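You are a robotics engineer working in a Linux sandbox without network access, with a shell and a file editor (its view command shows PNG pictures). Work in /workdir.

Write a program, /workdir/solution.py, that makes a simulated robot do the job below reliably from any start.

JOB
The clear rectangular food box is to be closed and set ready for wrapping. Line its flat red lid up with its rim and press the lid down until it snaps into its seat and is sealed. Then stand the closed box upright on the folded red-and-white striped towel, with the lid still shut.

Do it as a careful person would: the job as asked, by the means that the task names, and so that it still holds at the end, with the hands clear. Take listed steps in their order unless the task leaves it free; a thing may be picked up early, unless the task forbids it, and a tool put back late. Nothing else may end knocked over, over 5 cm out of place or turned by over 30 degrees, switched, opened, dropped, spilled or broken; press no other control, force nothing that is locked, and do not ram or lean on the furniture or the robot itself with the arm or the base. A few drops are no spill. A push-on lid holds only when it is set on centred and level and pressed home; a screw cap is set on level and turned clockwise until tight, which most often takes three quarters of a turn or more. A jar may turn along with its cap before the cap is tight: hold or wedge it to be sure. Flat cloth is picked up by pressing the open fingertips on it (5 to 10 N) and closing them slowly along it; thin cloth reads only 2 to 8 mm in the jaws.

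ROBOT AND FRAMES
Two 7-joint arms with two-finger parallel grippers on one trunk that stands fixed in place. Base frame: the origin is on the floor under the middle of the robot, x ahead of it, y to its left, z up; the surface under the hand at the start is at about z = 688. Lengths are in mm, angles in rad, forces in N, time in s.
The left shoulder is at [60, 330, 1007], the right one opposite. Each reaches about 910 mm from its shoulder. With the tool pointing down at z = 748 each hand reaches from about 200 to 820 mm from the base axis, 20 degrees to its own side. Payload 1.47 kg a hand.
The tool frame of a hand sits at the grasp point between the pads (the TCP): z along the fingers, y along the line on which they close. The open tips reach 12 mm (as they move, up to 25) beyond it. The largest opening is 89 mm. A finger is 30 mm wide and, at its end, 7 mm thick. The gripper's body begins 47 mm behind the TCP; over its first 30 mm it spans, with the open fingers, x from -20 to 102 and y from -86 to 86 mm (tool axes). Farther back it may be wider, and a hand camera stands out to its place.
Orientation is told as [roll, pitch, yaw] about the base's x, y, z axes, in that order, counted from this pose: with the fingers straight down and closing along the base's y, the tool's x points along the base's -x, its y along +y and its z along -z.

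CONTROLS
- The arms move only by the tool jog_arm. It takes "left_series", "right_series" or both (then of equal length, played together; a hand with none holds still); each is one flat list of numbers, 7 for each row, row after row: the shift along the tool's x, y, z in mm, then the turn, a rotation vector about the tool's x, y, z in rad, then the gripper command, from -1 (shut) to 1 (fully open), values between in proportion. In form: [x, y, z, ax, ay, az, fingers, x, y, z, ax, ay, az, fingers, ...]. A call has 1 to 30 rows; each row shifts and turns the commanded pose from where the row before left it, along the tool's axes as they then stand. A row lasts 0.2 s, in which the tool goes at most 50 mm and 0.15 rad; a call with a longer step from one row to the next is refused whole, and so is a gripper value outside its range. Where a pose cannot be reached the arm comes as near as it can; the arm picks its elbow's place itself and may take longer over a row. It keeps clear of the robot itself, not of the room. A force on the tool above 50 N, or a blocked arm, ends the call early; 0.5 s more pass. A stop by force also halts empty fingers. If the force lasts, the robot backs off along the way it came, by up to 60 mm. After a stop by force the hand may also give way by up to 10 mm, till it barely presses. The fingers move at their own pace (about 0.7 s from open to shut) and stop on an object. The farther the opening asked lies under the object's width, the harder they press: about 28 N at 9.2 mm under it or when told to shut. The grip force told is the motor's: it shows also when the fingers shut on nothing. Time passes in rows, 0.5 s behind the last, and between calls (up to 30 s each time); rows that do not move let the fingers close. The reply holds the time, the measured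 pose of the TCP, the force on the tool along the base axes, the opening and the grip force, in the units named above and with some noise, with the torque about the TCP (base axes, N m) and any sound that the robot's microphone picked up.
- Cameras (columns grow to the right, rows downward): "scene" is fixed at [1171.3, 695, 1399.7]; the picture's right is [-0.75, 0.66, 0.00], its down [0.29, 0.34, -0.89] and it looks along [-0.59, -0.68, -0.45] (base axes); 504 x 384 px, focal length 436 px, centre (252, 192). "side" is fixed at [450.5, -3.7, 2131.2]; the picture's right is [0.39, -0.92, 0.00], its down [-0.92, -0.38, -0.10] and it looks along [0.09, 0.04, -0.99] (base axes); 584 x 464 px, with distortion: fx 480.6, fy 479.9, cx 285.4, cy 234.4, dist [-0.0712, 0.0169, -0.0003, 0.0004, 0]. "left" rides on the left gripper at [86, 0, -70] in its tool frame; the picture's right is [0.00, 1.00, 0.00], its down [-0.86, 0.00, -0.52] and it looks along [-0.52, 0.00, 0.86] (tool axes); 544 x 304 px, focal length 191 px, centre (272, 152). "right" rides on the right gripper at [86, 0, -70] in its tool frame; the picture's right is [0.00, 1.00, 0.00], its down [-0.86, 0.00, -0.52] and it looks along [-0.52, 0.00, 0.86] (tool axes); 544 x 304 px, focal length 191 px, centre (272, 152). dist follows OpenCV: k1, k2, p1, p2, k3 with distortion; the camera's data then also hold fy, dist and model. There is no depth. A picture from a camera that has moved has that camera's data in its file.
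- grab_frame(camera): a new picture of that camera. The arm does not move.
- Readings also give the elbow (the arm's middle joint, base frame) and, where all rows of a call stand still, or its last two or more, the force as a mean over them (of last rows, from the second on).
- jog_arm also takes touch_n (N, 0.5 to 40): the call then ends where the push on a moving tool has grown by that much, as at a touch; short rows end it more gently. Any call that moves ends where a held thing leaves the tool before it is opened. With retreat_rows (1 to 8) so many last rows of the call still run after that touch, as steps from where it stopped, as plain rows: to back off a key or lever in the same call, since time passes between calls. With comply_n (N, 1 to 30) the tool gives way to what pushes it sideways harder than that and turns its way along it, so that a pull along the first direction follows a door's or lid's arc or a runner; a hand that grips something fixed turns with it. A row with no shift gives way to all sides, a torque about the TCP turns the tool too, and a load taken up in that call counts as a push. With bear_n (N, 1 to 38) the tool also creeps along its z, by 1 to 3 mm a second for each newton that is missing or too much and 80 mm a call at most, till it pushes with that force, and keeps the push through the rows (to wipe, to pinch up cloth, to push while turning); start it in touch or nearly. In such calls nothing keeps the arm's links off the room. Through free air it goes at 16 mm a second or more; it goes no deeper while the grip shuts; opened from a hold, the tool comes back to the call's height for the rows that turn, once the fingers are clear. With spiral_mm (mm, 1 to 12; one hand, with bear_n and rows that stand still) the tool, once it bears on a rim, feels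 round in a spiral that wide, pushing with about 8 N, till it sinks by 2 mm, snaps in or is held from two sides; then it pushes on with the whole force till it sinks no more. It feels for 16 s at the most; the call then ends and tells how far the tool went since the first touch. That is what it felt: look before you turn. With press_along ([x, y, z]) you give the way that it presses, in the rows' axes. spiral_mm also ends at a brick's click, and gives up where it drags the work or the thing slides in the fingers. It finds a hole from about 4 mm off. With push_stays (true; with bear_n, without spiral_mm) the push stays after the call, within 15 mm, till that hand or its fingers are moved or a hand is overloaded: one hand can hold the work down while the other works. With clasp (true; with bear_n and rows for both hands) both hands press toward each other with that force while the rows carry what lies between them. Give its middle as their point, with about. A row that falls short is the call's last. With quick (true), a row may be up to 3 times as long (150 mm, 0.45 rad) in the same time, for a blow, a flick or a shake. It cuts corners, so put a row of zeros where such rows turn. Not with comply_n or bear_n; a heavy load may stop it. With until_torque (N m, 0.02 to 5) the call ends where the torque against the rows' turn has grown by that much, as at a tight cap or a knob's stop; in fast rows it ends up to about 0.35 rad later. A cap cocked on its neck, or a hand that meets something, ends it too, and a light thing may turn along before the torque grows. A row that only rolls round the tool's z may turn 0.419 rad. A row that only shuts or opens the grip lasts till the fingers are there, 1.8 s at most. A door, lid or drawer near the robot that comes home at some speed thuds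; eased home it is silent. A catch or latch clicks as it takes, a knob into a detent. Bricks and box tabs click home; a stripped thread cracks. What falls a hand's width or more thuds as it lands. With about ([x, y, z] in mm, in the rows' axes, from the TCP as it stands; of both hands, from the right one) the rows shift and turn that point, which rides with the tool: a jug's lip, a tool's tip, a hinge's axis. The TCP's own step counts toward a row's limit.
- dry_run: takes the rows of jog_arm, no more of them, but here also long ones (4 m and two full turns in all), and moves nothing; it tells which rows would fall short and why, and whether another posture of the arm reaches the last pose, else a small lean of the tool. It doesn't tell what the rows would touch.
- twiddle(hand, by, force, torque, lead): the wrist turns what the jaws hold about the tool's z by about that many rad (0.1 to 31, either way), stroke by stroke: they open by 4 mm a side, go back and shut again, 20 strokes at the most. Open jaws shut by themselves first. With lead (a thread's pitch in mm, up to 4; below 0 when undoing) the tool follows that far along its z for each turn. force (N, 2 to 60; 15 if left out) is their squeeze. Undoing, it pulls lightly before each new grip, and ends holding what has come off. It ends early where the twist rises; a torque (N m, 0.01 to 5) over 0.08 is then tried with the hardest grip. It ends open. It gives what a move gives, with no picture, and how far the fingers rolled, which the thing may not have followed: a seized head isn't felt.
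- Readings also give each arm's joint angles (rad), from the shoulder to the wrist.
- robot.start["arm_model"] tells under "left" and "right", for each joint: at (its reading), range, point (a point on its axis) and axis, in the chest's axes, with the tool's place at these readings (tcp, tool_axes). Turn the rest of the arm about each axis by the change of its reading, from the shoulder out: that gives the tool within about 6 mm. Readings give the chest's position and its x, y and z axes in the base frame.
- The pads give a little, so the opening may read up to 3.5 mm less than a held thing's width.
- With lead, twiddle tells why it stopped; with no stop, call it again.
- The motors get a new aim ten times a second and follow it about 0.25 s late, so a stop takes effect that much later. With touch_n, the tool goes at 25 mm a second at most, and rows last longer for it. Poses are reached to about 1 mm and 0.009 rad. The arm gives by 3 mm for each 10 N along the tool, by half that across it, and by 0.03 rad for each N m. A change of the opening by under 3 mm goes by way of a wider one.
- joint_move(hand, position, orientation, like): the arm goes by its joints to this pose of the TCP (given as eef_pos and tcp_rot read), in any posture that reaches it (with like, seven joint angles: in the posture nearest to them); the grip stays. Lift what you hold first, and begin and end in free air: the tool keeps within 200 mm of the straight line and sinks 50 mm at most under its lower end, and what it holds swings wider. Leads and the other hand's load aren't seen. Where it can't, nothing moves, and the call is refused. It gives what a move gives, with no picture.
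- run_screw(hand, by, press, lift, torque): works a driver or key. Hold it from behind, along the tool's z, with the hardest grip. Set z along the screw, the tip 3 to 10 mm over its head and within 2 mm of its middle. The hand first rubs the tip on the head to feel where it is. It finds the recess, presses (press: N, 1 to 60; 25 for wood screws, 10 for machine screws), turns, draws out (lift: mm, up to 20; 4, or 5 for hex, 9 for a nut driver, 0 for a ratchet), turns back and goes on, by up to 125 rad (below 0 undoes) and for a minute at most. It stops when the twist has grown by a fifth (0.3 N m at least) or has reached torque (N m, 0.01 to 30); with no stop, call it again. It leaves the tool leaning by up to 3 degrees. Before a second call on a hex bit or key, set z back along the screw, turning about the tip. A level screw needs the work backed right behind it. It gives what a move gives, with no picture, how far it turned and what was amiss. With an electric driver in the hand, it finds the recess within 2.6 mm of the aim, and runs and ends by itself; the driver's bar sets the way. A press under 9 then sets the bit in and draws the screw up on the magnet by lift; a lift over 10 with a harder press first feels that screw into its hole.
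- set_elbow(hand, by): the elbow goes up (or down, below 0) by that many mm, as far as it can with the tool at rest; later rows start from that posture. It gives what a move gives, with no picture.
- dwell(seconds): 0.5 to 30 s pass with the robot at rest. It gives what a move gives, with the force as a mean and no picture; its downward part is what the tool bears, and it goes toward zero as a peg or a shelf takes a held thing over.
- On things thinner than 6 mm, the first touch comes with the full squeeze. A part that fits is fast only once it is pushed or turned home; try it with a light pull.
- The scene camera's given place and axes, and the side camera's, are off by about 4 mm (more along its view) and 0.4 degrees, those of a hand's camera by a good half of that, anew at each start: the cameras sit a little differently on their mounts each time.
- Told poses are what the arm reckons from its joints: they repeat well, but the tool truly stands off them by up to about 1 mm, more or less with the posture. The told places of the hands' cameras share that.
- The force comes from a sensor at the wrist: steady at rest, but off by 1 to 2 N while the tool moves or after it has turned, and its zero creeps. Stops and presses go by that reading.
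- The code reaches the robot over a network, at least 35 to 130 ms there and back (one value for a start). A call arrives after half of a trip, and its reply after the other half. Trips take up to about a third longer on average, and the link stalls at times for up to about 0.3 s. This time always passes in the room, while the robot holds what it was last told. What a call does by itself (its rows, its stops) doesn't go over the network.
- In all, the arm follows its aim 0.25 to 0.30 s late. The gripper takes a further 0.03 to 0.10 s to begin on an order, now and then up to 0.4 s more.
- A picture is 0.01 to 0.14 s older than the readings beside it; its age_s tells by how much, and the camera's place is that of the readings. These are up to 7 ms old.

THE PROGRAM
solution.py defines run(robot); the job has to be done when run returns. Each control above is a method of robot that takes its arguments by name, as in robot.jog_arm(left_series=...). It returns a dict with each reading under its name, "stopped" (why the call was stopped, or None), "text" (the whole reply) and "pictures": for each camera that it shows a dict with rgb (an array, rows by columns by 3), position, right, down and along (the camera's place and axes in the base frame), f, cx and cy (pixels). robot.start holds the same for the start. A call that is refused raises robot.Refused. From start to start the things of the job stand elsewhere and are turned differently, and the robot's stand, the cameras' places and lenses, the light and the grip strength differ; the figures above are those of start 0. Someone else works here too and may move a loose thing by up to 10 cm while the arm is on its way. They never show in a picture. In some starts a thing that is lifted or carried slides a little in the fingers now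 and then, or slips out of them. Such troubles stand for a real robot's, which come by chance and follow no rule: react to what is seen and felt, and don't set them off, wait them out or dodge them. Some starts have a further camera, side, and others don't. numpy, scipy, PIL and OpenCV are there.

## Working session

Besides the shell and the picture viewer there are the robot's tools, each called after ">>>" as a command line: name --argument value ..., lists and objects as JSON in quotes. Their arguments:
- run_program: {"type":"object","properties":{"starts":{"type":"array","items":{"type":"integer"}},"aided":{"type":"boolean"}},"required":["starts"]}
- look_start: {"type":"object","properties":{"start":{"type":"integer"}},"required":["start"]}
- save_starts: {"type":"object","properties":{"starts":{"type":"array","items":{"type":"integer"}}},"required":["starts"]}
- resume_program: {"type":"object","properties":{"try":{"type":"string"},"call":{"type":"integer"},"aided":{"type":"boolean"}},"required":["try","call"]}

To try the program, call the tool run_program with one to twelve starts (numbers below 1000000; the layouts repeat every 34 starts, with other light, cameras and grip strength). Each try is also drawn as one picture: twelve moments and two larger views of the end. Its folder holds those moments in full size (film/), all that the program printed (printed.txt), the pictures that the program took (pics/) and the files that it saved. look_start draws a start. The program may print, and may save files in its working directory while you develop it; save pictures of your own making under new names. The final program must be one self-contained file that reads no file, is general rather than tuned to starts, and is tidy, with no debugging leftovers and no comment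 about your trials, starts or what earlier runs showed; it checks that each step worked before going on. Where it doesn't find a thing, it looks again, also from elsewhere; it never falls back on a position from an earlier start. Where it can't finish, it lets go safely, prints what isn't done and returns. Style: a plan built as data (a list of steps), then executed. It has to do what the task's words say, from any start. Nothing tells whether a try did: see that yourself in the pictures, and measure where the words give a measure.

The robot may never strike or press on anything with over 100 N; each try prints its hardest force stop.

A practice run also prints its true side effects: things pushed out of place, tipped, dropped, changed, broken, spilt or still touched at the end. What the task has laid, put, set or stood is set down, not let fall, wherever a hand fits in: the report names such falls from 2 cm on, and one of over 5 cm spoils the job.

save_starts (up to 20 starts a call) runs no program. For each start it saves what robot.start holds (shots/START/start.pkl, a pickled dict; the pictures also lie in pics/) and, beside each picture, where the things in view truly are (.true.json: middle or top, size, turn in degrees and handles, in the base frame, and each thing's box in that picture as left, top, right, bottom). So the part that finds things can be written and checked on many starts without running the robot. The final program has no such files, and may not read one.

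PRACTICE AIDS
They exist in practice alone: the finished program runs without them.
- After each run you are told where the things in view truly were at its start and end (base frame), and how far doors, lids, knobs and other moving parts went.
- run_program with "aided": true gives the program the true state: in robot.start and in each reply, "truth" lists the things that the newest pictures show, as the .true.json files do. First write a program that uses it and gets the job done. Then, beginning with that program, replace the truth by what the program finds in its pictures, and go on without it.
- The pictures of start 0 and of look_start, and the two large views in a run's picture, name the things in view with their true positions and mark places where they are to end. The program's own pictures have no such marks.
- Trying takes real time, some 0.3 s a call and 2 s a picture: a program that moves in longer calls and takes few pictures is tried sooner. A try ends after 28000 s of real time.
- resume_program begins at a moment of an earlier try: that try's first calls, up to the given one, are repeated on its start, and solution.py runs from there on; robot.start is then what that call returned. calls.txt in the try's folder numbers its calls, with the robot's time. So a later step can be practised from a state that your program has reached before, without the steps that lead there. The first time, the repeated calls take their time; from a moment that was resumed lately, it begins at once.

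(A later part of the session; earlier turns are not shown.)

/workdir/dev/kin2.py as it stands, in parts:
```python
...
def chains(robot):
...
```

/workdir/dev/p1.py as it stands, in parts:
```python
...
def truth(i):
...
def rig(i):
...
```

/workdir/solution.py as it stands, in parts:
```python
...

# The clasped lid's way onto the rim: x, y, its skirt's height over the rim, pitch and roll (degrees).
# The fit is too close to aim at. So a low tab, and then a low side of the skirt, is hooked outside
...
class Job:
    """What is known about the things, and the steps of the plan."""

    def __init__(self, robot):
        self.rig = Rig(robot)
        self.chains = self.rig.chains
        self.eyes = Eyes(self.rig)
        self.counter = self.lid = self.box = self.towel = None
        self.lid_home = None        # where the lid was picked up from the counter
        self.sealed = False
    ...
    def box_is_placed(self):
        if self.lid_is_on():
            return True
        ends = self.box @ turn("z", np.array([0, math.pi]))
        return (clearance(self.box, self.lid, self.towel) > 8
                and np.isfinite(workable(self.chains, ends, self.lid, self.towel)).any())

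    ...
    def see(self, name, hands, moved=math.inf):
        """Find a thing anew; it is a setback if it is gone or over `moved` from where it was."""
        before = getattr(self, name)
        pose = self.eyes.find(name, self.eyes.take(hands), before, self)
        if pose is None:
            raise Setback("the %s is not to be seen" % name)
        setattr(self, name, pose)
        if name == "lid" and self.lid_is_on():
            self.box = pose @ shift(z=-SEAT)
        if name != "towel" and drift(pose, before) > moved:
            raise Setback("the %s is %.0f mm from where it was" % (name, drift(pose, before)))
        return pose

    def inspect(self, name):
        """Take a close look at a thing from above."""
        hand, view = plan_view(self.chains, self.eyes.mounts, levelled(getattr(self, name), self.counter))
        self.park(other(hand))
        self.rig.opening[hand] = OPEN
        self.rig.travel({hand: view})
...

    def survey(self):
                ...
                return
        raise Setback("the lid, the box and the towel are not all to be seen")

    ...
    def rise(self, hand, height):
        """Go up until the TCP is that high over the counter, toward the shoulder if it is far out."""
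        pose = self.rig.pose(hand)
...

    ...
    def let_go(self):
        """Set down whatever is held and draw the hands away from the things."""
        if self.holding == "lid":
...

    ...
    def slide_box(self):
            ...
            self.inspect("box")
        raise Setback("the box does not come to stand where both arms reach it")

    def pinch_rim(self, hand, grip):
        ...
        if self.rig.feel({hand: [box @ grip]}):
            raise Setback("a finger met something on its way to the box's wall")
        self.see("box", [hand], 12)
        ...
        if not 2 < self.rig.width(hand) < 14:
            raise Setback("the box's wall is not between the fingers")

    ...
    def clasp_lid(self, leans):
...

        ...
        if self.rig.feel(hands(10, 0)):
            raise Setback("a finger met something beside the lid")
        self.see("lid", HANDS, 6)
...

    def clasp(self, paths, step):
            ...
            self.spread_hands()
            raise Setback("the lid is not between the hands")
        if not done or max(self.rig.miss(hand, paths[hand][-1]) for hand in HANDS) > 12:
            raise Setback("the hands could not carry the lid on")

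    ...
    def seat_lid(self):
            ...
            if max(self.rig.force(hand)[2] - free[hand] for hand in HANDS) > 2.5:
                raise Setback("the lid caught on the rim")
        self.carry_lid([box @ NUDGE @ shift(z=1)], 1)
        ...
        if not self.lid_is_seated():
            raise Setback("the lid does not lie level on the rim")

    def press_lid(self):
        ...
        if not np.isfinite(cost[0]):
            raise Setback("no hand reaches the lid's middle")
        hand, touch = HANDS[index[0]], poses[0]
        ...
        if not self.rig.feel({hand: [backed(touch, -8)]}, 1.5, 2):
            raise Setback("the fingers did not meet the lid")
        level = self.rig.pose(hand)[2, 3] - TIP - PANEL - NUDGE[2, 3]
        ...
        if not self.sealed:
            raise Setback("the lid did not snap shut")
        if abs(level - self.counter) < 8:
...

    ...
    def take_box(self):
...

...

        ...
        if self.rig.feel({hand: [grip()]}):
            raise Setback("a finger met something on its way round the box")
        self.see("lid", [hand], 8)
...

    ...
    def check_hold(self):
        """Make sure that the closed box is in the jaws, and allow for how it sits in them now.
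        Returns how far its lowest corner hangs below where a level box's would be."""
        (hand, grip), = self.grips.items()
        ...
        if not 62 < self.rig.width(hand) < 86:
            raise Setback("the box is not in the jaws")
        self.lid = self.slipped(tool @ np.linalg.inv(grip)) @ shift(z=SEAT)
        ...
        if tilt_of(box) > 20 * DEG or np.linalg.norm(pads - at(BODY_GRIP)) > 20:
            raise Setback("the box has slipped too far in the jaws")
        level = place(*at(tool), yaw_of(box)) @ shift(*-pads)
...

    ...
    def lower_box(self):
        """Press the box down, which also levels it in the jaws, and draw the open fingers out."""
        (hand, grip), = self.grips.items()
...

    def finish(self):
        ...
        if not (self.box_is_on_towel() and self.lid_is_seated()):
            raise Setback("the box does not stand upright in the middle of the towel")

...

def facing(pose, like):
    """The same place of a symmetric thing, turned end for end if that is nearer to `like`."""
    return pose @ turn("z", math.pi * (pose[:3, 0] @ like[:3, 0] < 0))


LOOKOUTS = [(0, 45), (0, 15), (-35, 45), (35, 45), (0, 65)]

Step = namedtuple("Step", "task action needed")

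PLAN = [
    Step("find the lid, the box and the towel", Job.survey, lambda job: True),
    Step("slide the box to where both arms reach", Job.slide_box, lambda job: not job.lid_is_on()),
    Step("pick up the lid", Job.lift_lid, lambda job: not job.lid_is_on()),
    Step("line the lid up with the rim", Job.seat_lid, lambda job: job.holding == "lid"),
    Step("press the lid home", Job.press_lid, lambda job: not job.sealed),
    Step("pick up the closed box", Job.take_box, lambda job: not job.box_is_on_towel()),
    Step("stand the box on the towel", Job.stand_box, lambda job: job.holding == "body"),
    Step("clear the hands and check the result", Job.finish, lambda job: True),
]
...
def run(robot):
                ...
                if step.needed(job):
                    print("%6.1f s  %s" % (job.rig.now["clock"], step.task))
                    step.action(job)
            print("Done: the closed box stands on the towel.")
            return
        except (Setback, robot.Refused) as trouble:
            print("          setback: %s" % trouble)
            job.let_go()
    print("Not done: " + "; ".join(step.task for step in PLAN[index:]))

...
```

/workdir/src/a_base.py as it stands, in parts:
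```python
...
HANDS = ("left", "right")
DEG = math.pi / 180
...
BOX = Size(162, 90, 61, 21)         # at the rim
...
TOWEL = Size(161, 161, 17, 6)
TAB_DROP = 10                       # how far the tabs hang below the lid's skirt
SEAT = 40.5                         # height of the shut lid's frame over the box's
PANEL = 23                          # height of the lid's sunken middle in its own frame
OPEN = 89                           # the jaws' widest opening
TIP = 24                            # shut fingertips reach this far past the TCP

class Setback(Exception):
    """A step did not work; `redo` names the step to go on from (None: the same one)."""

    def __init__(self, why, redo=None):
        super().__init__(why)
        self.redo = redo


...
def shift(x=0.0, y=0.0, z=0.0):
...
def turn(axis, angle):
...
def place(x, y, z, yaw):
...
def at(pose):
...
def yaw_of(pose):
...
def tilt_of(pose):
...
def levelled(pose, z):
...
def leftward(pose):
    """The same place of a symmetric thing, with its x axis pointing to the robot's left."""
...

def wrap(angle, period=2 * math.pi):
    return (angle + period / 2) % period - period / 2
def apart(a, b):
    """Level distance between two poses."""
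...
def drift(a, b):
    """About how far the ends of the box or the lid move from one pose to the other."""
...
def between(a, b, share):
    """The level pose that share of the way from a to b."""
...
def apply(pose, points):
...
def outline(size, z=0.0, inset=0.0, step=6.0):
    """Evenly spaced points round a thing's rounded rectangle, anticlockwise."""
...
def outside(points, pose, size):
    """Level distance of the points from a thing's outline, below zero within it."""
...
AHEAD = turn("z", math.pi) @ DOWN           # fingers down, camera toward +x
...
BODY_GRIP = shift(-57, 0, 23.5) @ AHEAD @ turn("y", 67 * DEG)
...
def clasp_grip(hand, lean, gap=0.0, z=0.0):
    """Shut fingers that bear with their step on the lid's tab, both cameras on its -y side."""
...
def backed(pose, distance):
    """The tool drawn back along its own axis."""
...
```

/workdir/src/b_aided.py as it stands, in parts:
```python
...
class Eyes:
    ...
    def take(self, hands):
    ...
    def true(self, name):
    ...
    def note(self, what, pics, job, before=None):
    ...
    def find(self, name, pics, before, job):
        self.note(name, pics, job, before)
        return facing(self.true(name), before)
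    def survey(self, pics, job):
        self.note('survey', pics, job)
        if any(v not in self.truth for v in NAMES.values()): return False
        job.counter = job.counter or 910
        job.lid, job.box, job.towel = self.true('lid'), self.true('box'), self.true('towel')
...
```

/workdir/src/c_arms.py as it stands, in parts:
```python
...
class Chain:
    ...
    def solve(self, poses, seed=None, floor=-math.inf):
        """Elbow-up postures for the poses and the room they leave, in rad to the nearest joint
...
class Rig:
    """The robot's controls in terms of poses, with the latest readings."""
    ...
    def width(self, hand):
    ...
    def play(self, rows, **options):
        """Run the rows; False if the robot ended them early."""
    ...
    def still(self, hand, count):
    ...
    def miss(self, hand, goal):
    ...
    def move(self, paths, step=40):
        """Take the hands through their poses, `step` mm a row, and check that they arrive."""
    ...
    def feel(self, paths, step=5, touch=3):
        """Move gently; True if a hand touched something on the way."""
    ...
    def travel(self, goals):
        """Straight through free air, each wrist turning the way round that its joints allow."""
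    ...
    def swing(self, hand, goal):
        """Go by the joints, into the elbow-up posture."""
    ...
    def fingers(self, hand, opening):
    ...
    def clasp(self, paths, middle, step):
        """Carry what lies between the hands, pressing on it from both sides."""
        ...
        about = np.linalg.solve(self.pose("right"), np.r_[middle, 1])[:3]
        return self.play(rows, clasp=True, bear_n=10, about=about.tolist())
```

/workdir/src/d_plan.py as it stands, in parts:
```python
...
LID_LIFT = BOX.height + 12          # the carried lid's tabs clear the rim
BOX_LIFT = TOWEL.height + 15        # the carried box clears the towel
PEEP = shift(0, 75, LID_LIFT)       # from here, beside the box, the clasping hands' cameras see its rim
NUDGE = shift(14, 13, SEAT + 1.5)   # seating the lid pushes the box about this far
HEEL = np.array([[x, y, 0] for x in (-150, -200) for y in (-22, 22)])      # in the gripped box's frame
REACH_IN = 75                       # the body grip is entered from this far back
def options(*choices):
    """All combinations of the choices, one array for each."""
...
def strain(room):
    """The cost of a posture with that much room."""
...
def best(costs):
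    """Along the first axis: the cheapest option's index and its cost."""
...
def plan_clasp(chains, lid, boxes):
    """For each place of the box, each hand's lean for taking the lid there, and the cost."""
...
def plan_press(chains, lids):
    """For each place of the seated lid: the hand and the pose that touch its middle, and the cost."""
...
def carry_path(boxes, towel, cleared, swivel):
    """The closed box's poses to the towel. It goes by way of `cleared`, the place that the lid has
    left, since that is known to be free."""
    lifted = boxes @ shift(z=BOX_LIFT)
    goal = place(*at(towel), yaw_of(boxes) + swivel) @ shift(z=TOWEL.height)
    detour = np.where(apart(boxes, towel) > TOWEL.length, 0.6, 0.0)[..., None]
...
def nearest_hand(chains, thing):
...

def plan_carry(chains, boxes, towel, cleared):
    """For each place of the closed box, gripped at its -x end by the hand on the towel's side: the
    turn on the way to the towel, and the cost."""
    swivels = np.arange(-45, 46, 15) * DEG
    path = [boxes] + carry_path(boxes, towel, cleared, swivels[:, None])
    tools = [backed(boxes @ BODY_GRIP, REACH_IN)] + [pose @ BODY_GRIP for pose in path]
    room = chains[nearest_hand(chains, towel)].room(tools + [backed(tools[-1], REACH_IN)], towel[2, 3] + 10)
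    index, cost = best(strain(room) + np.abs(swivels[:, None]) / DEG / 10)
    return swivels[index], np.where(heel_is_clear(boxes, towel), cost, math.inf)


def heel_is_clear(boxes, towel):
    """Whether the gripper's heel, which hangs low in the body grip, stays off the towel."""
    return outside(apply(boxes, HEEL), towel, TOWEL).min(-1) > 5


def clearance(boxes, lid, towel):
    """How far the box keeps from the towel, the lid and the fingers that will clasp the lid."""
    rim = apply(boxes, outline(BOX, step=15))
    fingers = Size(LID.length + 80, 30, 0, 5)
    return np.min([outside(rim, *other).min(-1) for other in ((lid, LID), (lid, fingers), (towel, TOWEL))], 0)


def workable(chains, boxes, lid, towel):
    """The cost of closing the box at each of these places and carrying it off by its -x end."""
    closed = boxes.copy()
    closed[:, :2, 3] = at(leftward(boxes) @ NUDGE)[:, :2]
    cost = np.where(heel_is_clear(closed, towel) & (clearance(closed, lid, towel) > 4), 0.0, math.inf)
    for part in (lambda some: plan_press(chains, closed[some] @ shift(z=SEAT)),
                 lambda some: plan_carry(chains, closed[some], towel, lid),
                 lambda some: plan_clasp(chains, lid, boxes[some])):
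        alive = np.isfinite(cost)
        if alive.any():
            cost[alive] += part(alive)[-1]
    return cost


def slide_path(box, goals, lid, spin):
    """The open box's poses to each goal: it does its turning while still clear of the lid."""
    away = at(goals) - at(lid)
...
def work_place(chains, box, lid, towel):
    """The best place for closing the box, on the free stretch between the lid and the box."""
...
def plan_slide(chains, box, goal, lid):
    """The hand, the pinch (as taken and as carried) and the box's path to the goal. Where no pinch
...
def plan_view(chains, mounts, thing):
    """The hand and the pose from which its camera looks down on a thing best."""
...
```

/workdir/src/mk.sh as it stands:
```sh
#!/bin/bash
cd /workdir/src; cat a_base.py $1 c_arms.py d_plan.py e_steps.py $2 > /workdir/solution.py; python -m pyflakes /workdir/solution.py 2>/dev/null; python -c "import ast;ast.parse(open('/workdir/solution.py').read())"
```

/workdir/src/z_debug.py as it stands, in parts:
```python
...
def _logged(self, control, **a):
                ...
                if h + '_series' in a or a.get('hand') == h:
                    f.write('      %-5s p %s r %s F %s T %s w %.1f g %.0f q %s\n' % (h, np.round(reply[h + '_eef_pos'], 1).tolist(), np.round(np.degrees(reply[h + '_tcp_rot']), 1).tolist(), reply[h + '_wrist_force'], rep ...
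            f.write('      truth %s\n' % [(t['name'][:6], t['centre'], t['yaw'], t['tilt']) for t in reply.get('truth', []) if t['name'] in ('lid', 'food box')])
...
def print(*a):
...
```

```bash
cd /workdir/src && python - <<'EOF'
s=open('c_arms.py').read()
s=s.replace("clasp=True, bear_n=10,","clasp=True, bear_n=15,")
open('c_arms.py','w').write(s)

s=open('d_plan.py').read()
s=s.replace("NUDGE = shift(14, 13, SEAT + 1.5)   #","NUDGE = shift(6, 14, SEAT + 1.5)    #")
s=s.replace("    lifted = boxes @ shift(z=BOX_LIFT)\n","    lifted = levelled(boxes, towel[2, 3] + BOX_LIFT)\n")
a=s.index('def plan_carry'); b=s.index('def clearance')
s=s[:a]+'''def plan_carry(chains, boxes, towel, cleared):
    """For each place of the closed box, gripped at its -x end by the hand on the towel's side: the
    turn on the way to the towel, and the cost. The wrist runs low in this grip, so it is kept from
    going much further out than the box, among the other things on the counter."""
    swivels = np.arange(-45, 46, 15) * DEG
    path = [boxes] + carry_path(boxes, towel, cleared, swivels[:, None])
    tools = [backed(boxes @ BODY_GRIP, REACH_IN)] + [pose @ BODY_GRIP for pose in path]
    room = chains[nearest_hand(chains, towel)].room(tools + [backed(tools[-1], REACH_IN)], towel[2, 3] + 10)
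    beyond = np.maximum(*(apart(pose @ shift(-330), np.eye(4)) - apart(pose, np.eye(4)) for pose in (boxes, path[-1])))
    risk = np.where(beyond < 140, 0.1 * beyond.clip(0), math.inf)
    index, cost = best(strain(room) + risk + np.abs(swivels[:, None]) / DEG / 10)
    return swivels[index], np.where(heel_is_clear(boxes, towel), cost, math.inf)


def heel_is_clear(boxes, towel):
    """Whether the gripper's heel, which hangs low in the body grip, stays off the towel."""
    raised = boxes[..., 2, 3] > towel[2, 3] + TOWEL.height / 2
    return raised | (outside(apply(boxes, HEEL), towel, TOWEL).min(-1) > 5)


def plan_drag(chains, box, towel, cleared):
    """The hand, its pose on the lid and a place, toward `cleared`, where the closed box can be gripped."""
    share, spin = options((0.2, 0.35, 0.5, 0.65, 0.8), np.arange(0, 360, 15) * DEG)
    goals = between(box, levelled(cleared, box[2, 3]), 0) @ turn("z", spin)
    goals[:, :2, 3] += np.outer(share, at(cleared) - at(box))[:, :2]
    cost = plan_carry(chains, goals, towel, cleared)[1] + 40 * share + 0.3 * np.abs(wrap(spin, math.pi)) / DEG
    cost[outside(apply(goals, outline(BOX)), towel, TOWEL).min(-1) < 10] = math.inf
    goal = facing(goals[cost.argmin()], box)
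    side, lean = options((-1, 1), np.array([0, 15]) * DEG)
    grips = shift(z=SEAT + PANEL + 16) @ turn("z", side * math.pi / 2) @ AHEAD @ turn("y", lean)
    path = [box @ shift(z=50), box, between(box, goal, 0.5), goal, goal @ shift(z=50)]
    costs = np.array([strain(chains[hand].room([pose @ grips for pose in path])) + lean / DEG for hand in HANDS])
    if not np.isfinite(cost.min() + costs.min()):
        raise Setback("the closed box is out of reach")
    hand, index = np.unravel_index(costs.argmin(), costs.shape)
    return HANDS[hand], grips[index], goal


'''+s[b:]
s=s.replace("between(box, levelled(cleared, box[2, 3]), 0) @ turn","box @ turn")
open('d_plan.py','w').write(s)

s=open('a_base.py').read()
s=s.replace('''def wrap(angle''','''def facing(pose, like):
    """The same place of a symmetric thing, turned end for end if that is nearer to `like`."""
    return pose @ turn("z", math.pi * (pose[:3, 0] @ like[:3, 0] < 0))


def wrap(angle''')
s=s.replace('''class Setback(Exception):
    """A step did not work; `redo` names the step to go on from (None: the same one)."""

    def __init__(self, why, redo=None):
        super().__init__(why)
        self.redo = redo
''','''class Setback(Exception):
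    """A step did not work, or things are not as it expected."""
''')
open('a_base.py','w').write(s)
EOF
cat > e_steps.py <<'EOF'
# ------------------------------------------------------------------------------------------- steps

# The clasped lid's way onto the rim: x, y, its skirt's height over the rim, pitch and roll (degrees).
# The fit is too close to aim at. So a low tab, a low side of the skirt and a low end of it are in
# turn hooked outside the rim, and push the light box into line while the lid comes level.
HOOK_TAB = [(-8, 0, 12, -5, 0), (6, 0, 12, -5, 0), (11, 0, 5, 0, 0)]
HOOK_SKIRT = [(10.5, -7, 5, 0, 0), (10.5, -7, 1.5, 1, 8), (10.5, 8, 1, 1, 8), (10.5, 12, -2, 2.5, 0),
              (7.5, 13, -2.5, 2.5, 0), (6, 14, -5.5, 0, 0)]
LOOKOUTS = [(0, 50), (0, 20), (-35, 45), (35, 45), (0, 65)]     # a hand's bearing and lean (degrees)


def over_rim(x, y, height, pitch, roll):
    return shift(x, y, BOX.height + height) @ turn("y", pitch * DEG) @ turn("x", roll * DEG) @ shift(z=-TAB_DROP)


def other(hand):
    return HANDS[1 - HANDS.index(hand)]


class Job:
    """What is known about the things, and the steps of the plan."""

    def __init__(self, robot):
        self.rig = Rig(robot)
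        self.chains = self.rig.chains
        self.eyes = Eyes(self.rig)
        self.counter = self.lid = self.box = self.towel = None
        self.lid_home = None        # where the lid was picked up from the counter
        self.refused_snap = False   # pressing did not shut the lid as it lies now
        self.holding = None         # "rim", "lid" or "body"
        self.grips = {}             # the poses of the hands that are at a thing, in that thing's frame
        self.span = None            # the clasping hands' distance
        self.swivel = None          # the closed box's turn on its way to the towel
        self.droop = None           # the gripped box's pose, relative to where it would be if level

    # ---- what holds

    def sealed(self):
        return any("snap" in sound for sound in self.rig.sounds)

    def lid_is_on(self):
        return self.lid[2, 3] > self.counter + SEAT / 2

    def lid_is_level(self):
        return tilt_of(self.lid) < 4 * DEG and abs(self.lid[2, 3] - SEAT - self.standing_box()[2, 3]) < 6

    def lid_is_askew(self):
        return self.lid_is_on() and not self.sealed() and (self.refused_snap or not self.lid_is_level())

    def box_is_placed(self):
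        ends = self.box @ turn("z", np.array([0, math.pi]))
        return (clearance(self.box, self.lid, self.towel) > 8
                and np.isfinite(workable(self.chains, ends, self.lid, self.towel)).any())

    def box_is_on_towel(self):
        return apart(self.box, self.towel) < 25 and self.lid_is_level()

    def standing_box(self):
        on_towel = outside(at(self.box), self.towel, TOWEL) < 0
        return levelled(self.box, self.counter + TOWEL.height * on_towel)

    def carry_plan(self):
        """The closed box's frame for the body grip and its turn on the way; None if there is none."""
        ends = self.standing_box() @ turn("z", np.array([0, math.pi]))
        swivels, costs = plan_carry(self.chains, ends, self.towel, self.lid_home)
        if np.isfinite(costs.min()) and self.lid_is_level():
            return ends[costs.argmin()], swivels[costs.argmin()]
        return None

    # ---- looking

    def see(self, name, hands, moved=math.inf):
        """Find a thing anew; it is a setback if it is gone or over `moved` from where it was."""
        before = getattr(self, name)
        pose = self.eyes.find(name, self.eyes.take(hands), before, self)
        if pose is None:
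            raise Setback("the %s is not to be seen" % name)
        setattr(self, name, pose)
        if name == "lid" and self.lid_is_on() and self.holding != "lid":
            self.box = pose @ shift(z=-SEAT)
        if name != "towel" and drift(pose, before) > moved:
            raise Setback("the %s is %.0f mm from where it was" % (name, drift(pose, before)))
        return pose

    def inspect(self, name):
        """Take a close look at a thing from above."""
        hand, view = plan_view(self.chains, self.eyes.mounts, levelled(getattr(self, name), self.counter))
        self.park(other(hand))
        self.rig.opening[hand] = OPEN
        self.rig.travel({hand: view})
        return self.see(name, [hand])

    def survey(self):
        for azimuth, lean in LOOKOUTS:
            self.rig.opening = dict.fromkeys(HANDS, OPEN)
            self.rig.travel({hand: self.lookout(hand, azimuth, lean) for hand in HANDS})
            if self.eyes.survey(self.eyes.take(HANDS), self):
                return
        raise Setback("the lid, the box and the towel are not all to be seen")

    # ---- getting out of the way

    def lookout(self, hand, azimuth=0, lean=LOOKOUTS[0][1]):
        return self.chains[hand].shoulder @ turn("z", azimuth * DEG) @ shift(330, 0, 230) @ AHEAD @ turn("y", lean * DEG)

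    def rise(self, hand, height):
        """Go up until the TCP is that high over the counter, toward the shoulder if it is far out."""
        pose = self.rig.pose(hand)
        if self.counter is None or pose[2, 3] > self.counter + height - 5:
            return
        inward = (at(self.chains[hand].shoulder) - at(pose))[:2] / apart(self.chains[hand].shoulder, pose)
        pulls = np.arange(0, 161, 40)
        goals = shift(*np.outer(inward, pulls), self.counter + height - pose[2, 3]) @ pose
        self.rig.move({hand: [goals[best(strain(self.chains[hand].room([goals])) + 0.2 * pulls)[0]]]})

    def park(self, hand):
        rest = self.lookout(hand)
        if self.rig.miss(hand, rest) > 10:
            self.rise(hand, 180)
            if abs(self.rig.now[hand + "_joint angles"][4]) > 0.9:
                self.rig.swing(hand, rest)
            else:
                self.rig.travel({hand: rest})

    def let_go(self):
        """Set down whatever is held and draw the hands away from the things."""
        if self.holding == "lid":
            self.put_lid_back()
        elif self.holding == "body":
            self.lower_box()
        elif self.holding == "rim":
            self.release_rim()
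        for hand in list(self.grips):
            del self.grips[hand]
            self.rig.move({hand: [backed(self.rig.pose(hand), 60)]}, 15)
        for hand in HANDS:
            self.rise(hand, 150)
        for hand in HANDS:
            self.park(hand)

    # ---- the open box

    def slide_box(self):
        self.inspect("box")
        for _ in range(4):
            if self.box_is_placed():
                return
            goal = work_place(self.chains, self.box, self.lid, self.towel)
            hand, taken, carried, path = plan_slide(self.chains, self.box, goal, self.lid)
            self.pinch_rim(hand, taken)
            lifted = [pose @ shift(z=3) for pose in path]
            self.rig.move({hand: [pose @ taken for pose in lifted[:2]] + [pose @ carried for pose in lifted[2:]]}, 20)
            self.rig.move({hand: [path[-1] @ carried]}, 2)
            self.release_rim()
            self.box = path[-1]
            self.inspect("box")
        raise Setback("the box does not come to stand where both arms reach it")

    def pinch_rim(self, hand, grip):
        self.park(other(hand))
        self.rig.opening[hand] = 40
        self.rig.travel({hand: backed(self.box @ grip, 60)})
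        box = self.see("box", [hand], 20)
        self.grips = {hand: grip}
        self.rig.move({hand: [backed(box @ grip, 36)]}, 15)
        if self.rig.feel({hand: [box @ grip]}):
            raise Setback("a finger met something on its way to the box's wall")
        self.see("box", [hand], 12)
        self.holding = "rim"
        self.rig.fingers(hand, 0)
        if not 2 < self.rig.width(hand) < 14:
            raise Setback("the box's wall is not between the fingers")

    def release_rim(self):
        hand, = self.grips
        self.rig.fingers(hand, 30)
        self.holding, self.grips = None, {}
        self.rig.move({hand: [backed(self.rig.pose(hand), 60)]}, 15)

    # ---- the lid

    def clasp_lid(self):
        leans = plan_clasp(self.chains, self.lid_home, levelled(self.box, self.counter)[None])[0]
        on_box = self.lid_is_on()

        def hands(gap, z):
            lid = leftward(levelled(self.lid, self.lid[2, 3] if on_box else self.counter))
            return {hand: [lid @ clasp_grip(hand, leans[hand][0], gap, z)] for hand in HANDS}

        self.rig.opening = dict.fromkeys(HANDS, 0)
        for hand in HANDS:
            self.rig.travel({hand: hands(20, 75 - 30 * on_box)[hand][0]})
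        self.see("lid", HANDS, 25)
        self.rig.move(hands(12, 26), 20)
        self.see("lid", HANDS, 8)
        self.grips = dict.fromkeys(HANDS)
        if self.rig.feel(hands(10, 0)):
            raise Setback("a finger met something beside the lid")
        self.see("lid", HANDS, 6)
        self.rig.move(hands(0, 0), 2)
        self.span = apart(*map(self.rig.pose, HANDS))
        self.hold_lid({hand: [self.rig.pose(hand)] for hand in HANDS}, 10)
        self.lid = between(*(self.rig.pose(hand) @ np.linalg.inv(clasp_grip(hand, leans[hand][0])) for hand in HANDS), 0.5)
        self.holding, self.grips = "lid", {hand: np.linalg.inv(self.lid) @ self.rig.pose(hand) for hand in HANDS}

    def hold_lid(self, paths, step):
        middle = sum(at(self.rig.pose(hand)) for hand in HANDS) / 2
        done = self.rig.clasp(paths, middle, step)
        pressing = min(np.linalg.norm(self.rig.force(hand)) for hand in HANDS) > 3
        if not pressing or abs(apart(*map(self.rig.pose, HANDS)) - self.span) > 8:
            self.spread_hands()
            raise Setback("the lid is not between the hands")
        if not done or max(self.rig.miss(hand, paths[hand][-1]) for hand in HANDS) > 12:
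            raise Setback("the hands could not carry the lid on")

    def carry_lid(self, poses, step=7):
        self.hold_lid({hand: [pose @ self.grips[hand] for pose in poses] for hand in HANDS}, step)
        self.lid = poses[-1]

    def ferry_lid(self, goal):
        """Carry the lid on at its height, in legs short enough for one call each."""
        start = self.lid
        for share in np.linspace(0, 1, math.ceil(drift(start, goal) / 110) + 1)[1:]:
            self.carry_lid([between(start, goal, share)])

    def spread_hands(self):
        poses = {hand: self.rig.pose(hand) for hand in HANDS}
        self.holding, self.grips = None, {}
        middle = sum(map(at, poses.values())) / 2
        out = {hand: (at(pose) - middle) * [1, 1, 0] / np.linalg.norm(at(pose) - middle) for hand, pose in poses.items()}
        self.rig.move({hand: [shift(*14 * out[hand]) @ poses[hand]] for hand in HANDS}, 4)
        self.rig.move({hand: [shift(*22 * out[hand] + [0, 0, 45]) @ poses[hand]] for hand in HANDS}, 20)

    def put_lid_back(self):
        self.lid = between(*(self.rig.pose(hand) @ np.linalg.inv(self.grips[hand]) for hand in HANDS), 0.5)
        if apart(self.lid, self.lid_home) > 10:
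            self.carry_lid([levelled(self.lid, self.counter + LID_LIFT)])
            self.ferry_lid(levelled(self.lid_home, self.counter + LID_LIFT))
        self.carry_lid([levelled(self.lid_home, self.counter + 2)])
        self.spread_hands()

    def take_lid_off(self):
        self.clasp_lid()
        self.put_lid_back()
        self.refused_snap = False
        self.see("lid", HANDS, 30)

    def lift_lid(self):
        self.lid_home = leftward(levelled(self.lid, self.counter))
        self.clasp_lid()
        self.lid_home = self.lid
        self.carry_lid([self.lid @ shift(z=LID_LIFT)], 10)

    def seat_lid(self):
        level = self.lid_home[2, 3]
        self.ferry_lid(levelled(leftward(self.box), level) @ PEEP)
        felt = between(*(self.rig.pose(hand) @ np.linalg.inv(self.grips[hand]) for hand in HANDS), 0.5)
        box, lid = leftward(self.see("box", HANDS, 25)), self.see("lid", HANDS, 10)
        if tilt_of(lid) > 6 * DEG:
            raise Setback("the lid has tipped between the hands")
        self.grips = {hand: np.linalg.inv(levelled(lid, felt[2, 3])) @ felt @ self.grips[hand] for hand in HANDS}
        free = np.array([self.rig.force(hand)[2] for hand in HANDS])

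        def loads():
            return np.array([self.rig.force(hand)[2] for hand in HANDS]) - free

        box = levelled(box, level)
        self.carry_lid([box @ over_rim(-8, 0, 22, -5, 0)])
        self.carry_lid([box @ over_rim(*point) for point in HOOK_TAB], 2)
        if loads().max() > 3:
            raise Setback("a tab of the lid came down on the rim")
        for first in (0, 3):
            self.carry_lid([box @ over_rim(*point) for point in HOOK_SKIRT[first:first + 3]], 2)
        for _ in range(3):
            if loads().max() > 2.5:     # the end that is down draws the box along, in under the caught one
                box = box @ shift(4 * np.sign(loads()[0] - loads()[1]), 2)
                self.carry_lid([box @ over_rim(*HOOK_SKIRT[-1])], 1)
        if loads().max() > 2.5:
            raise Setback("the lid caught on the rim")
        self.carry_lid([box @ NUDGE @ shift(z=1)], 1)
        self.spread_hands()
        self.see("lid", HANDS)
        if self.lid_is_askew() or not self.lid_is_on():
            raise Setback("the lid does not lie level on the rim")

    def touch_lid(self, hand, opening, touch):
        """Bring the fingertips down on the lid's middle; `touch` is about where they will meet it."""
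        self.park(other(hand))
        self.rig.opening[hand] = opening
        self.rig.travel({hand: shift(z=50) @ touch})
        before = self.lid
        touch = shift(*(at(self.see("lid", [hand], 20)) - at(before))[:2]) @ touch
        self.grips = {hand: None}
        self.rig.move({hand: [shift(z=14) @ touch]}, 20)
        if not self.rig.feel({hand: [shift(z=-10) @ touch]}, 1.5, 2):
            raise Setback("the fingers did not meet the lid")

    def leave_lid(self, hand):
        self.grips = {}
        self.rig.move({hand: [shift(z=50) @ self.rig.pose(hand)]}, 20)
        self.see("lid", [hand])

    def press_lid(self):
        index, poses, cost = plan_press(self.chains, levelled(self.lid, self.counter + SEAT)[None])
        if not np.isfinite(cost[0]):
            raise Setback("no hand reaches the lid's middle")
        hand = HANDS[index[0]]
        self.touch_lid(hand, 0, poses[0])
        level = self.rig.pose(hand)[2, 3] - TIP - PANEL - NUDGE[2, 3]
        for force in (20, 32):
            self.rig.play({hand: self.rig.still(hand, 8)}, bear_n=force)
            if self.sealed():
                break
        else:
            self.refused_snap = True
            raise Setback("the lid did not snap shut")
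        if abs(level - self.counter) < 8:
            self.counter = level
        self.leave_lid(hand)

    # ---- the closed box

    def drag_box(self):
        start = levelled(self.box, self.counter)
        hand, grip, goal = plan_drag(self.chains, start, self.towel, self.lid_home)
        self.touch_lid(hand, 70, levelled(self.box, self.box[2, 3]) @ grip)
        grip = np.linalg.inv(levelled(self.box, self.counter)) @ self.rig.pose(hand)
        rows = self.rig.rows({hand: [goal @ grip]}, 6)[hand]
        self.rig.play({hand: self.rig.still(hand, 3) + rows}, bear_n=5)
        self.lid = goal @ shift(z=SEAT)
        self.leave_lid(hand)

    def take_box(self):
        hand = nearest_hand(self.chains, self.towel)
        for each in HANDS:
            self.park(each)
        self.see("towel", HANDS)
        plan = self.carry_plan()
        if plan is None:
            raise Setback("the closed box cannot be gripped where it stands")
        planned, self.swivel = plan

        def grip():
            return facing(self.standing_box(), planned) @ BODY_GRIP

        self.rig.swing(hand, shift(z=130) @ backed(grip(), REACH_IN))
        self.rig.opening[hand] = OPEN
        self.see("lid", [hand], 25)
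        if self.rig.feel({hand: [backed(grip(), REACH_IN)]}, 5, 6):
            raise Setback("the hand met something on its way down")
        self.see("lid", [hand], 10)
        self.grips = {hand: BODY_GRIP}
        self.rig.move({hand: [backed(grip(), REACH_IN - 12)]}, 10)
        if self.rig.feel({hand: [grip()]}):
            raise Setback("a finger met something on its way round the box")
        self.see("lid", [hand], 8)
        self.rig.fingers(hand, 0)
        self.holding, self.droop = "body", np.eye(4)
        self.grips = {hand: np.linalg.inv(facing(self.standing_box(), planned)) @ self.rig.pose(hand)}
        self.check_hold()

    def check_hold(self):
        """Make sure that the closed box is in the jaws, and allow for how it sits in them now.
        Returns how far its lowest corner hangs below where a level box's would be."""
        (hand, grip), = self.grips.items()
        tool = self.rig.pose(hand)
        if not 62 < self.rig.width(hand) < 86:
            raise Setback("the box is not in the jaws")
        self.lid = tool @ np.linalg.inv(grip) @ self.droop @ shift(z=SEAT)
        box = self.see("lid", [hand]) @ shift(z=-SEAT)
        pads = np.linalg.solve(box, tool[:, 3])[:3]
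        print('      pads', pads, tilt_of(box) / DEG, self.rig.width(hand))
        if tilt_of(box) > 22 * DEG or np.linalg.norm(pads - at(BODY_GRIP)) > 20:
            raise Setback("the box has slipped too far in the jaws")
        level = place(*at(tool), yaw_of(box)) @ shift(*-pads)
        self.grips, self.droop = {hand: np.linalg.inv(level) @ tool}, np.linalg.inv(level) @ box
        return -apply(self.droop, outline(BOX, inset=10))[:, 2].min()

    def stand_box(self):
        hand, = self.grips
        start, sag = self.standing_box(), 0
        for leg in (0, 1, 2, 3, 3, 3):
            pose = carry_path(start, self.towel, self.lid_home, self.swivel)[leg]
            self.rig.move({hand: [shift(z=sag) @ pose @ self.grips[hand]]}, 30)
            sag = self.check_hold()
            self.see("towel", HANDS)
            if leg == 3 and apart(self.box, self.towel) < 12:
                break
        self.lower_box()

    def lower_box(self):
        """Press the box down, which also levels it in the jaws, and draw the open fingers out."""
        (hand, grip), = self.grips.items()
        pose = self.rig.pose(hand)
        self.rig.feel({hand: [shift(z=self.counter + 16 - pose[2, 3]) @ pose]}, 2, 8)
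        self.rig.fingers(hand, OPEN)
        self.holding, self.grips = None, {}
        box = self.rig.pose(hand) @ np.linalg.inv(grip)
        self.lid = box @ shift(z=SEAT)
        self.rig.move({hand: [box @ shift(-50, 0, 2) @ grip]}, 8)
        self.rig.move({hand: [box @ shift(-85, 0, 15) @ grip]}, 15)
        self.see("lid", [hand])

    def finish(self):
        self.let_go()
        self.see("lid", HANDS)
        self.see("towel", HANDS)
        if not self.box_is_on_towel():
            raise Setback("the box does not stand upright in the middle of the towel")


Step = namedtuple("Step", "task action needed")

PLAN = [
    Step("find the lid, the box and the towel", Job.survey, lambda job: True),
    Step("take the lid off again, as it lies askew", Job.take_lid_off, Job.lid_is_askew),
    Step("slide the box to where both arms reach", Job.slide_box, lambda job: not job.lid_is_on()),
    Step("pick up the lid", Job.lift_lid, lambda job: not job.lid_is_on()),
    Step("line the lid up with the rim", Job.seat_lid, lambda job: job.holding == "lid"),
    Step("press the lid home", Job.press_lid, lambda job: not job.sealed()),
    Step("draw the closed box to where it can be gripped", Job.drag_box,
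         lambda job: not job.box_is_on_towel() and job.carry_plan() is None),
    Step("pick up the closed box", Job.take_box, lambda job: not job.box_is_on_towel()),
    Step("stand the box on the towel", Job.stand_box, lambda job: job.holding == "body"),
    Step("clear the hands and check the result", Job.finish, lambda job: True),
]
ROUNDS = 6


def run(robot):
    job = Job(robot)
    for _ in range(ROUNDS):
        try:
            for index, step in enumerate(PLAN):
                if step.needed(job):
                    print("%6.1f s  %s" % (job.rig.now["clock"], step.task))
                    step.action(job)
            print("Done: the closed box stands on the towel.")
            return
        except (Setback, robot.Refused) as trouble:
            print("          setback: %s" % trouble)
        for _ in range(3):
            try:
                job.let_go()
                break
            except (Setback, robot.Refused) as trouble:
                print("          setback while letting go: %s" % trouble)
    print("Not done: " + "; ".join(step.task for step in PLAN[index:]))
EOF
python - <<'EOF'
s=open('/workdir/src/b_aided.py').read()
s=s.replace("        return facing(self.true(name), before)","""        if name == 'lid' and job.holding == 'lid' and apart(self.true(name), before) > 30: return before
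        return facing(self.true(name), before)""")
s=s.replace("        self.note('survey', pics, job)\n","        self.note('survey', pics, job)\n        if job.lid_home is not None and not job.sealed() and self.truth['lid']['centre'][2] > 990: job.box = self.true('box'); job.lid = job.lid_home; return True\n")
open('/workdir/src/b_aided.py','w').write(s)
EOF
./mk.sh b_aided.py z_debug.py; cd ../dev; python p1.py | cut -c1-150
```

```text
0 box (733,-213,54°) W (636,-127,-80°) s,n 10 160 clasp [0, 0] [9.] carry [15.] [2.] slide right [ 0. 40. 60.] lean 6 7 t 2.7 3.0
1 box (739,-186,-30°) W (645,-116,-80°) s,n 24 158 clasp [0, 0] [9.] carry [15.] [1.] slide right [-40. -40.  60.] lean 6 7 t 2.5 3.1
2 box (726,-274,162°) W (618,-144,-80°) s,n -15 159 clasp [0, 0] [9.] carry [15.] [1.] slide right [40. 40. 60.] lean 6 7 t 3.6 4.1
3 box (610,409,49°) W (448,349,90°) s,n -1 118 clasp [-8, 12] [26.] carry [30.] [3.] slide left [ -0. -40.  60.] lean 6 7 t 1.9 2.3
4 box (548,251,28°) W (442,275,90°) s,n -25 112 clasp [-8, 0] [30.] carry [30.] [3.] slide left [ -0. -40.  60.] lean 6 7 t 3.2 3.7
5 box (770,-245,14°) W (636,-127,-70°) s,n 10 160 clasp [0, 0] [10.] carry [0.] [0.] slide right [-40. -40.  60.] lean 13 7 t 2.3 2.8
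6 box (812,-278,50°) W (637,-126,-80°) s,n 11 160 clasp [0, 0] [9.] carry [15.] [2.] slide right [-40.  40.  60.] lean 13 7 t 2.5 2.8
7 box (767,-276,-55°) W (628,-135,-80°) s,n -1 160 clasp [0, 0] [9.] carry [15.] [1.] slide right [-40. -40.  60.] lean 6 7 t 2.5 3.0
8 box (711,-297,-113°) W (640,-190,-80°) s,n -32 157 clasp [12, 0] [11.] carry [15.] [1.] slide right [ -0. -40.  60.] lean 6 7 t 2.9 3.2
9 box (718,-268,21°) W (617,-145,-80°) s,n -16 159 clasp [0, 0] [9.] carry [15.] [1.] slide right [-40.  40.  60.] lean 6 7 t 2.8 3.1
10 box (709,-256,-17°) W (601,-162,-90°) s,n 10 160 clasp [0, -8] [28.] carry [30.] [3.] slide right [ -0. -40.  60.] lean 6 7 t 3.0 3.4
11 box (607,325,145°) W (445,310,90°) s,n 10 115 clasp [-8, 0] [30.] carry [30.] [3.] slide left [ -0. -40.  60.] lean 6 7 t 2.7 3.0
12 box (773,-230,-40°) W (651,-166,-90°) s,n -7 147 clasp [12, 0] [10.] carry [45.] [4.] slide right [ -0. -40.  60.] lean 13 7 t 2.5 3.0
13 box (624,-224,0°) W (585,-178,-80°) s,n -13 159 clasp [0, -8] [29.] carry [15.] [1.] slide right [ 0. 40. 60.] lean 6 7 t 3.4 3.9
14 box (768,-191,-69°) W (649,-110,-80°) s,n 31 157 clasp [0, 0] [9.] carry [15.] [2.] slide right [ -0. -40.  60.] lean 13 7 t 2.6 2.9
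15 box (750,-175,-134°) W (650,-109,-80°) s,n 32 157 clasp [0, 0] [9.] carry [15.] [2.] slide right [ 40. -40.  60.] lean 6 7 t 2.1 2.5
16 box (750,-313,77°) W (616,-146,-80°) s,n -18 159 clasp [0, 0] [9.] carry [15.] [1.] slide right [ 0. 40. 60.] lean 6 7 t 3.0 3.4
17 box (786,-269,-174°) W (634,-129,-80°) s,n 7 160 clasp [0, 0] [9.] carry [15.] [2.] slide right [40. 40. 60.] lean 13 7 t 2.6 3.0
18 box (881,-277,-120°) W (658,-158,-90°) s,n 3 147 clasp [12, 0] [10.] carry [30.] [3.] slide right [ 40. -40.  60.] lean 34 7 t 1.8 2.1
19 box (773,-210,151°) W (647,-117,-80°) s,n -26 160 clasp [12, 0] [11.] carry [15.] [1.] slide right [ 0. 40. 60.] lean 13 7 t 2.0 2.4
```

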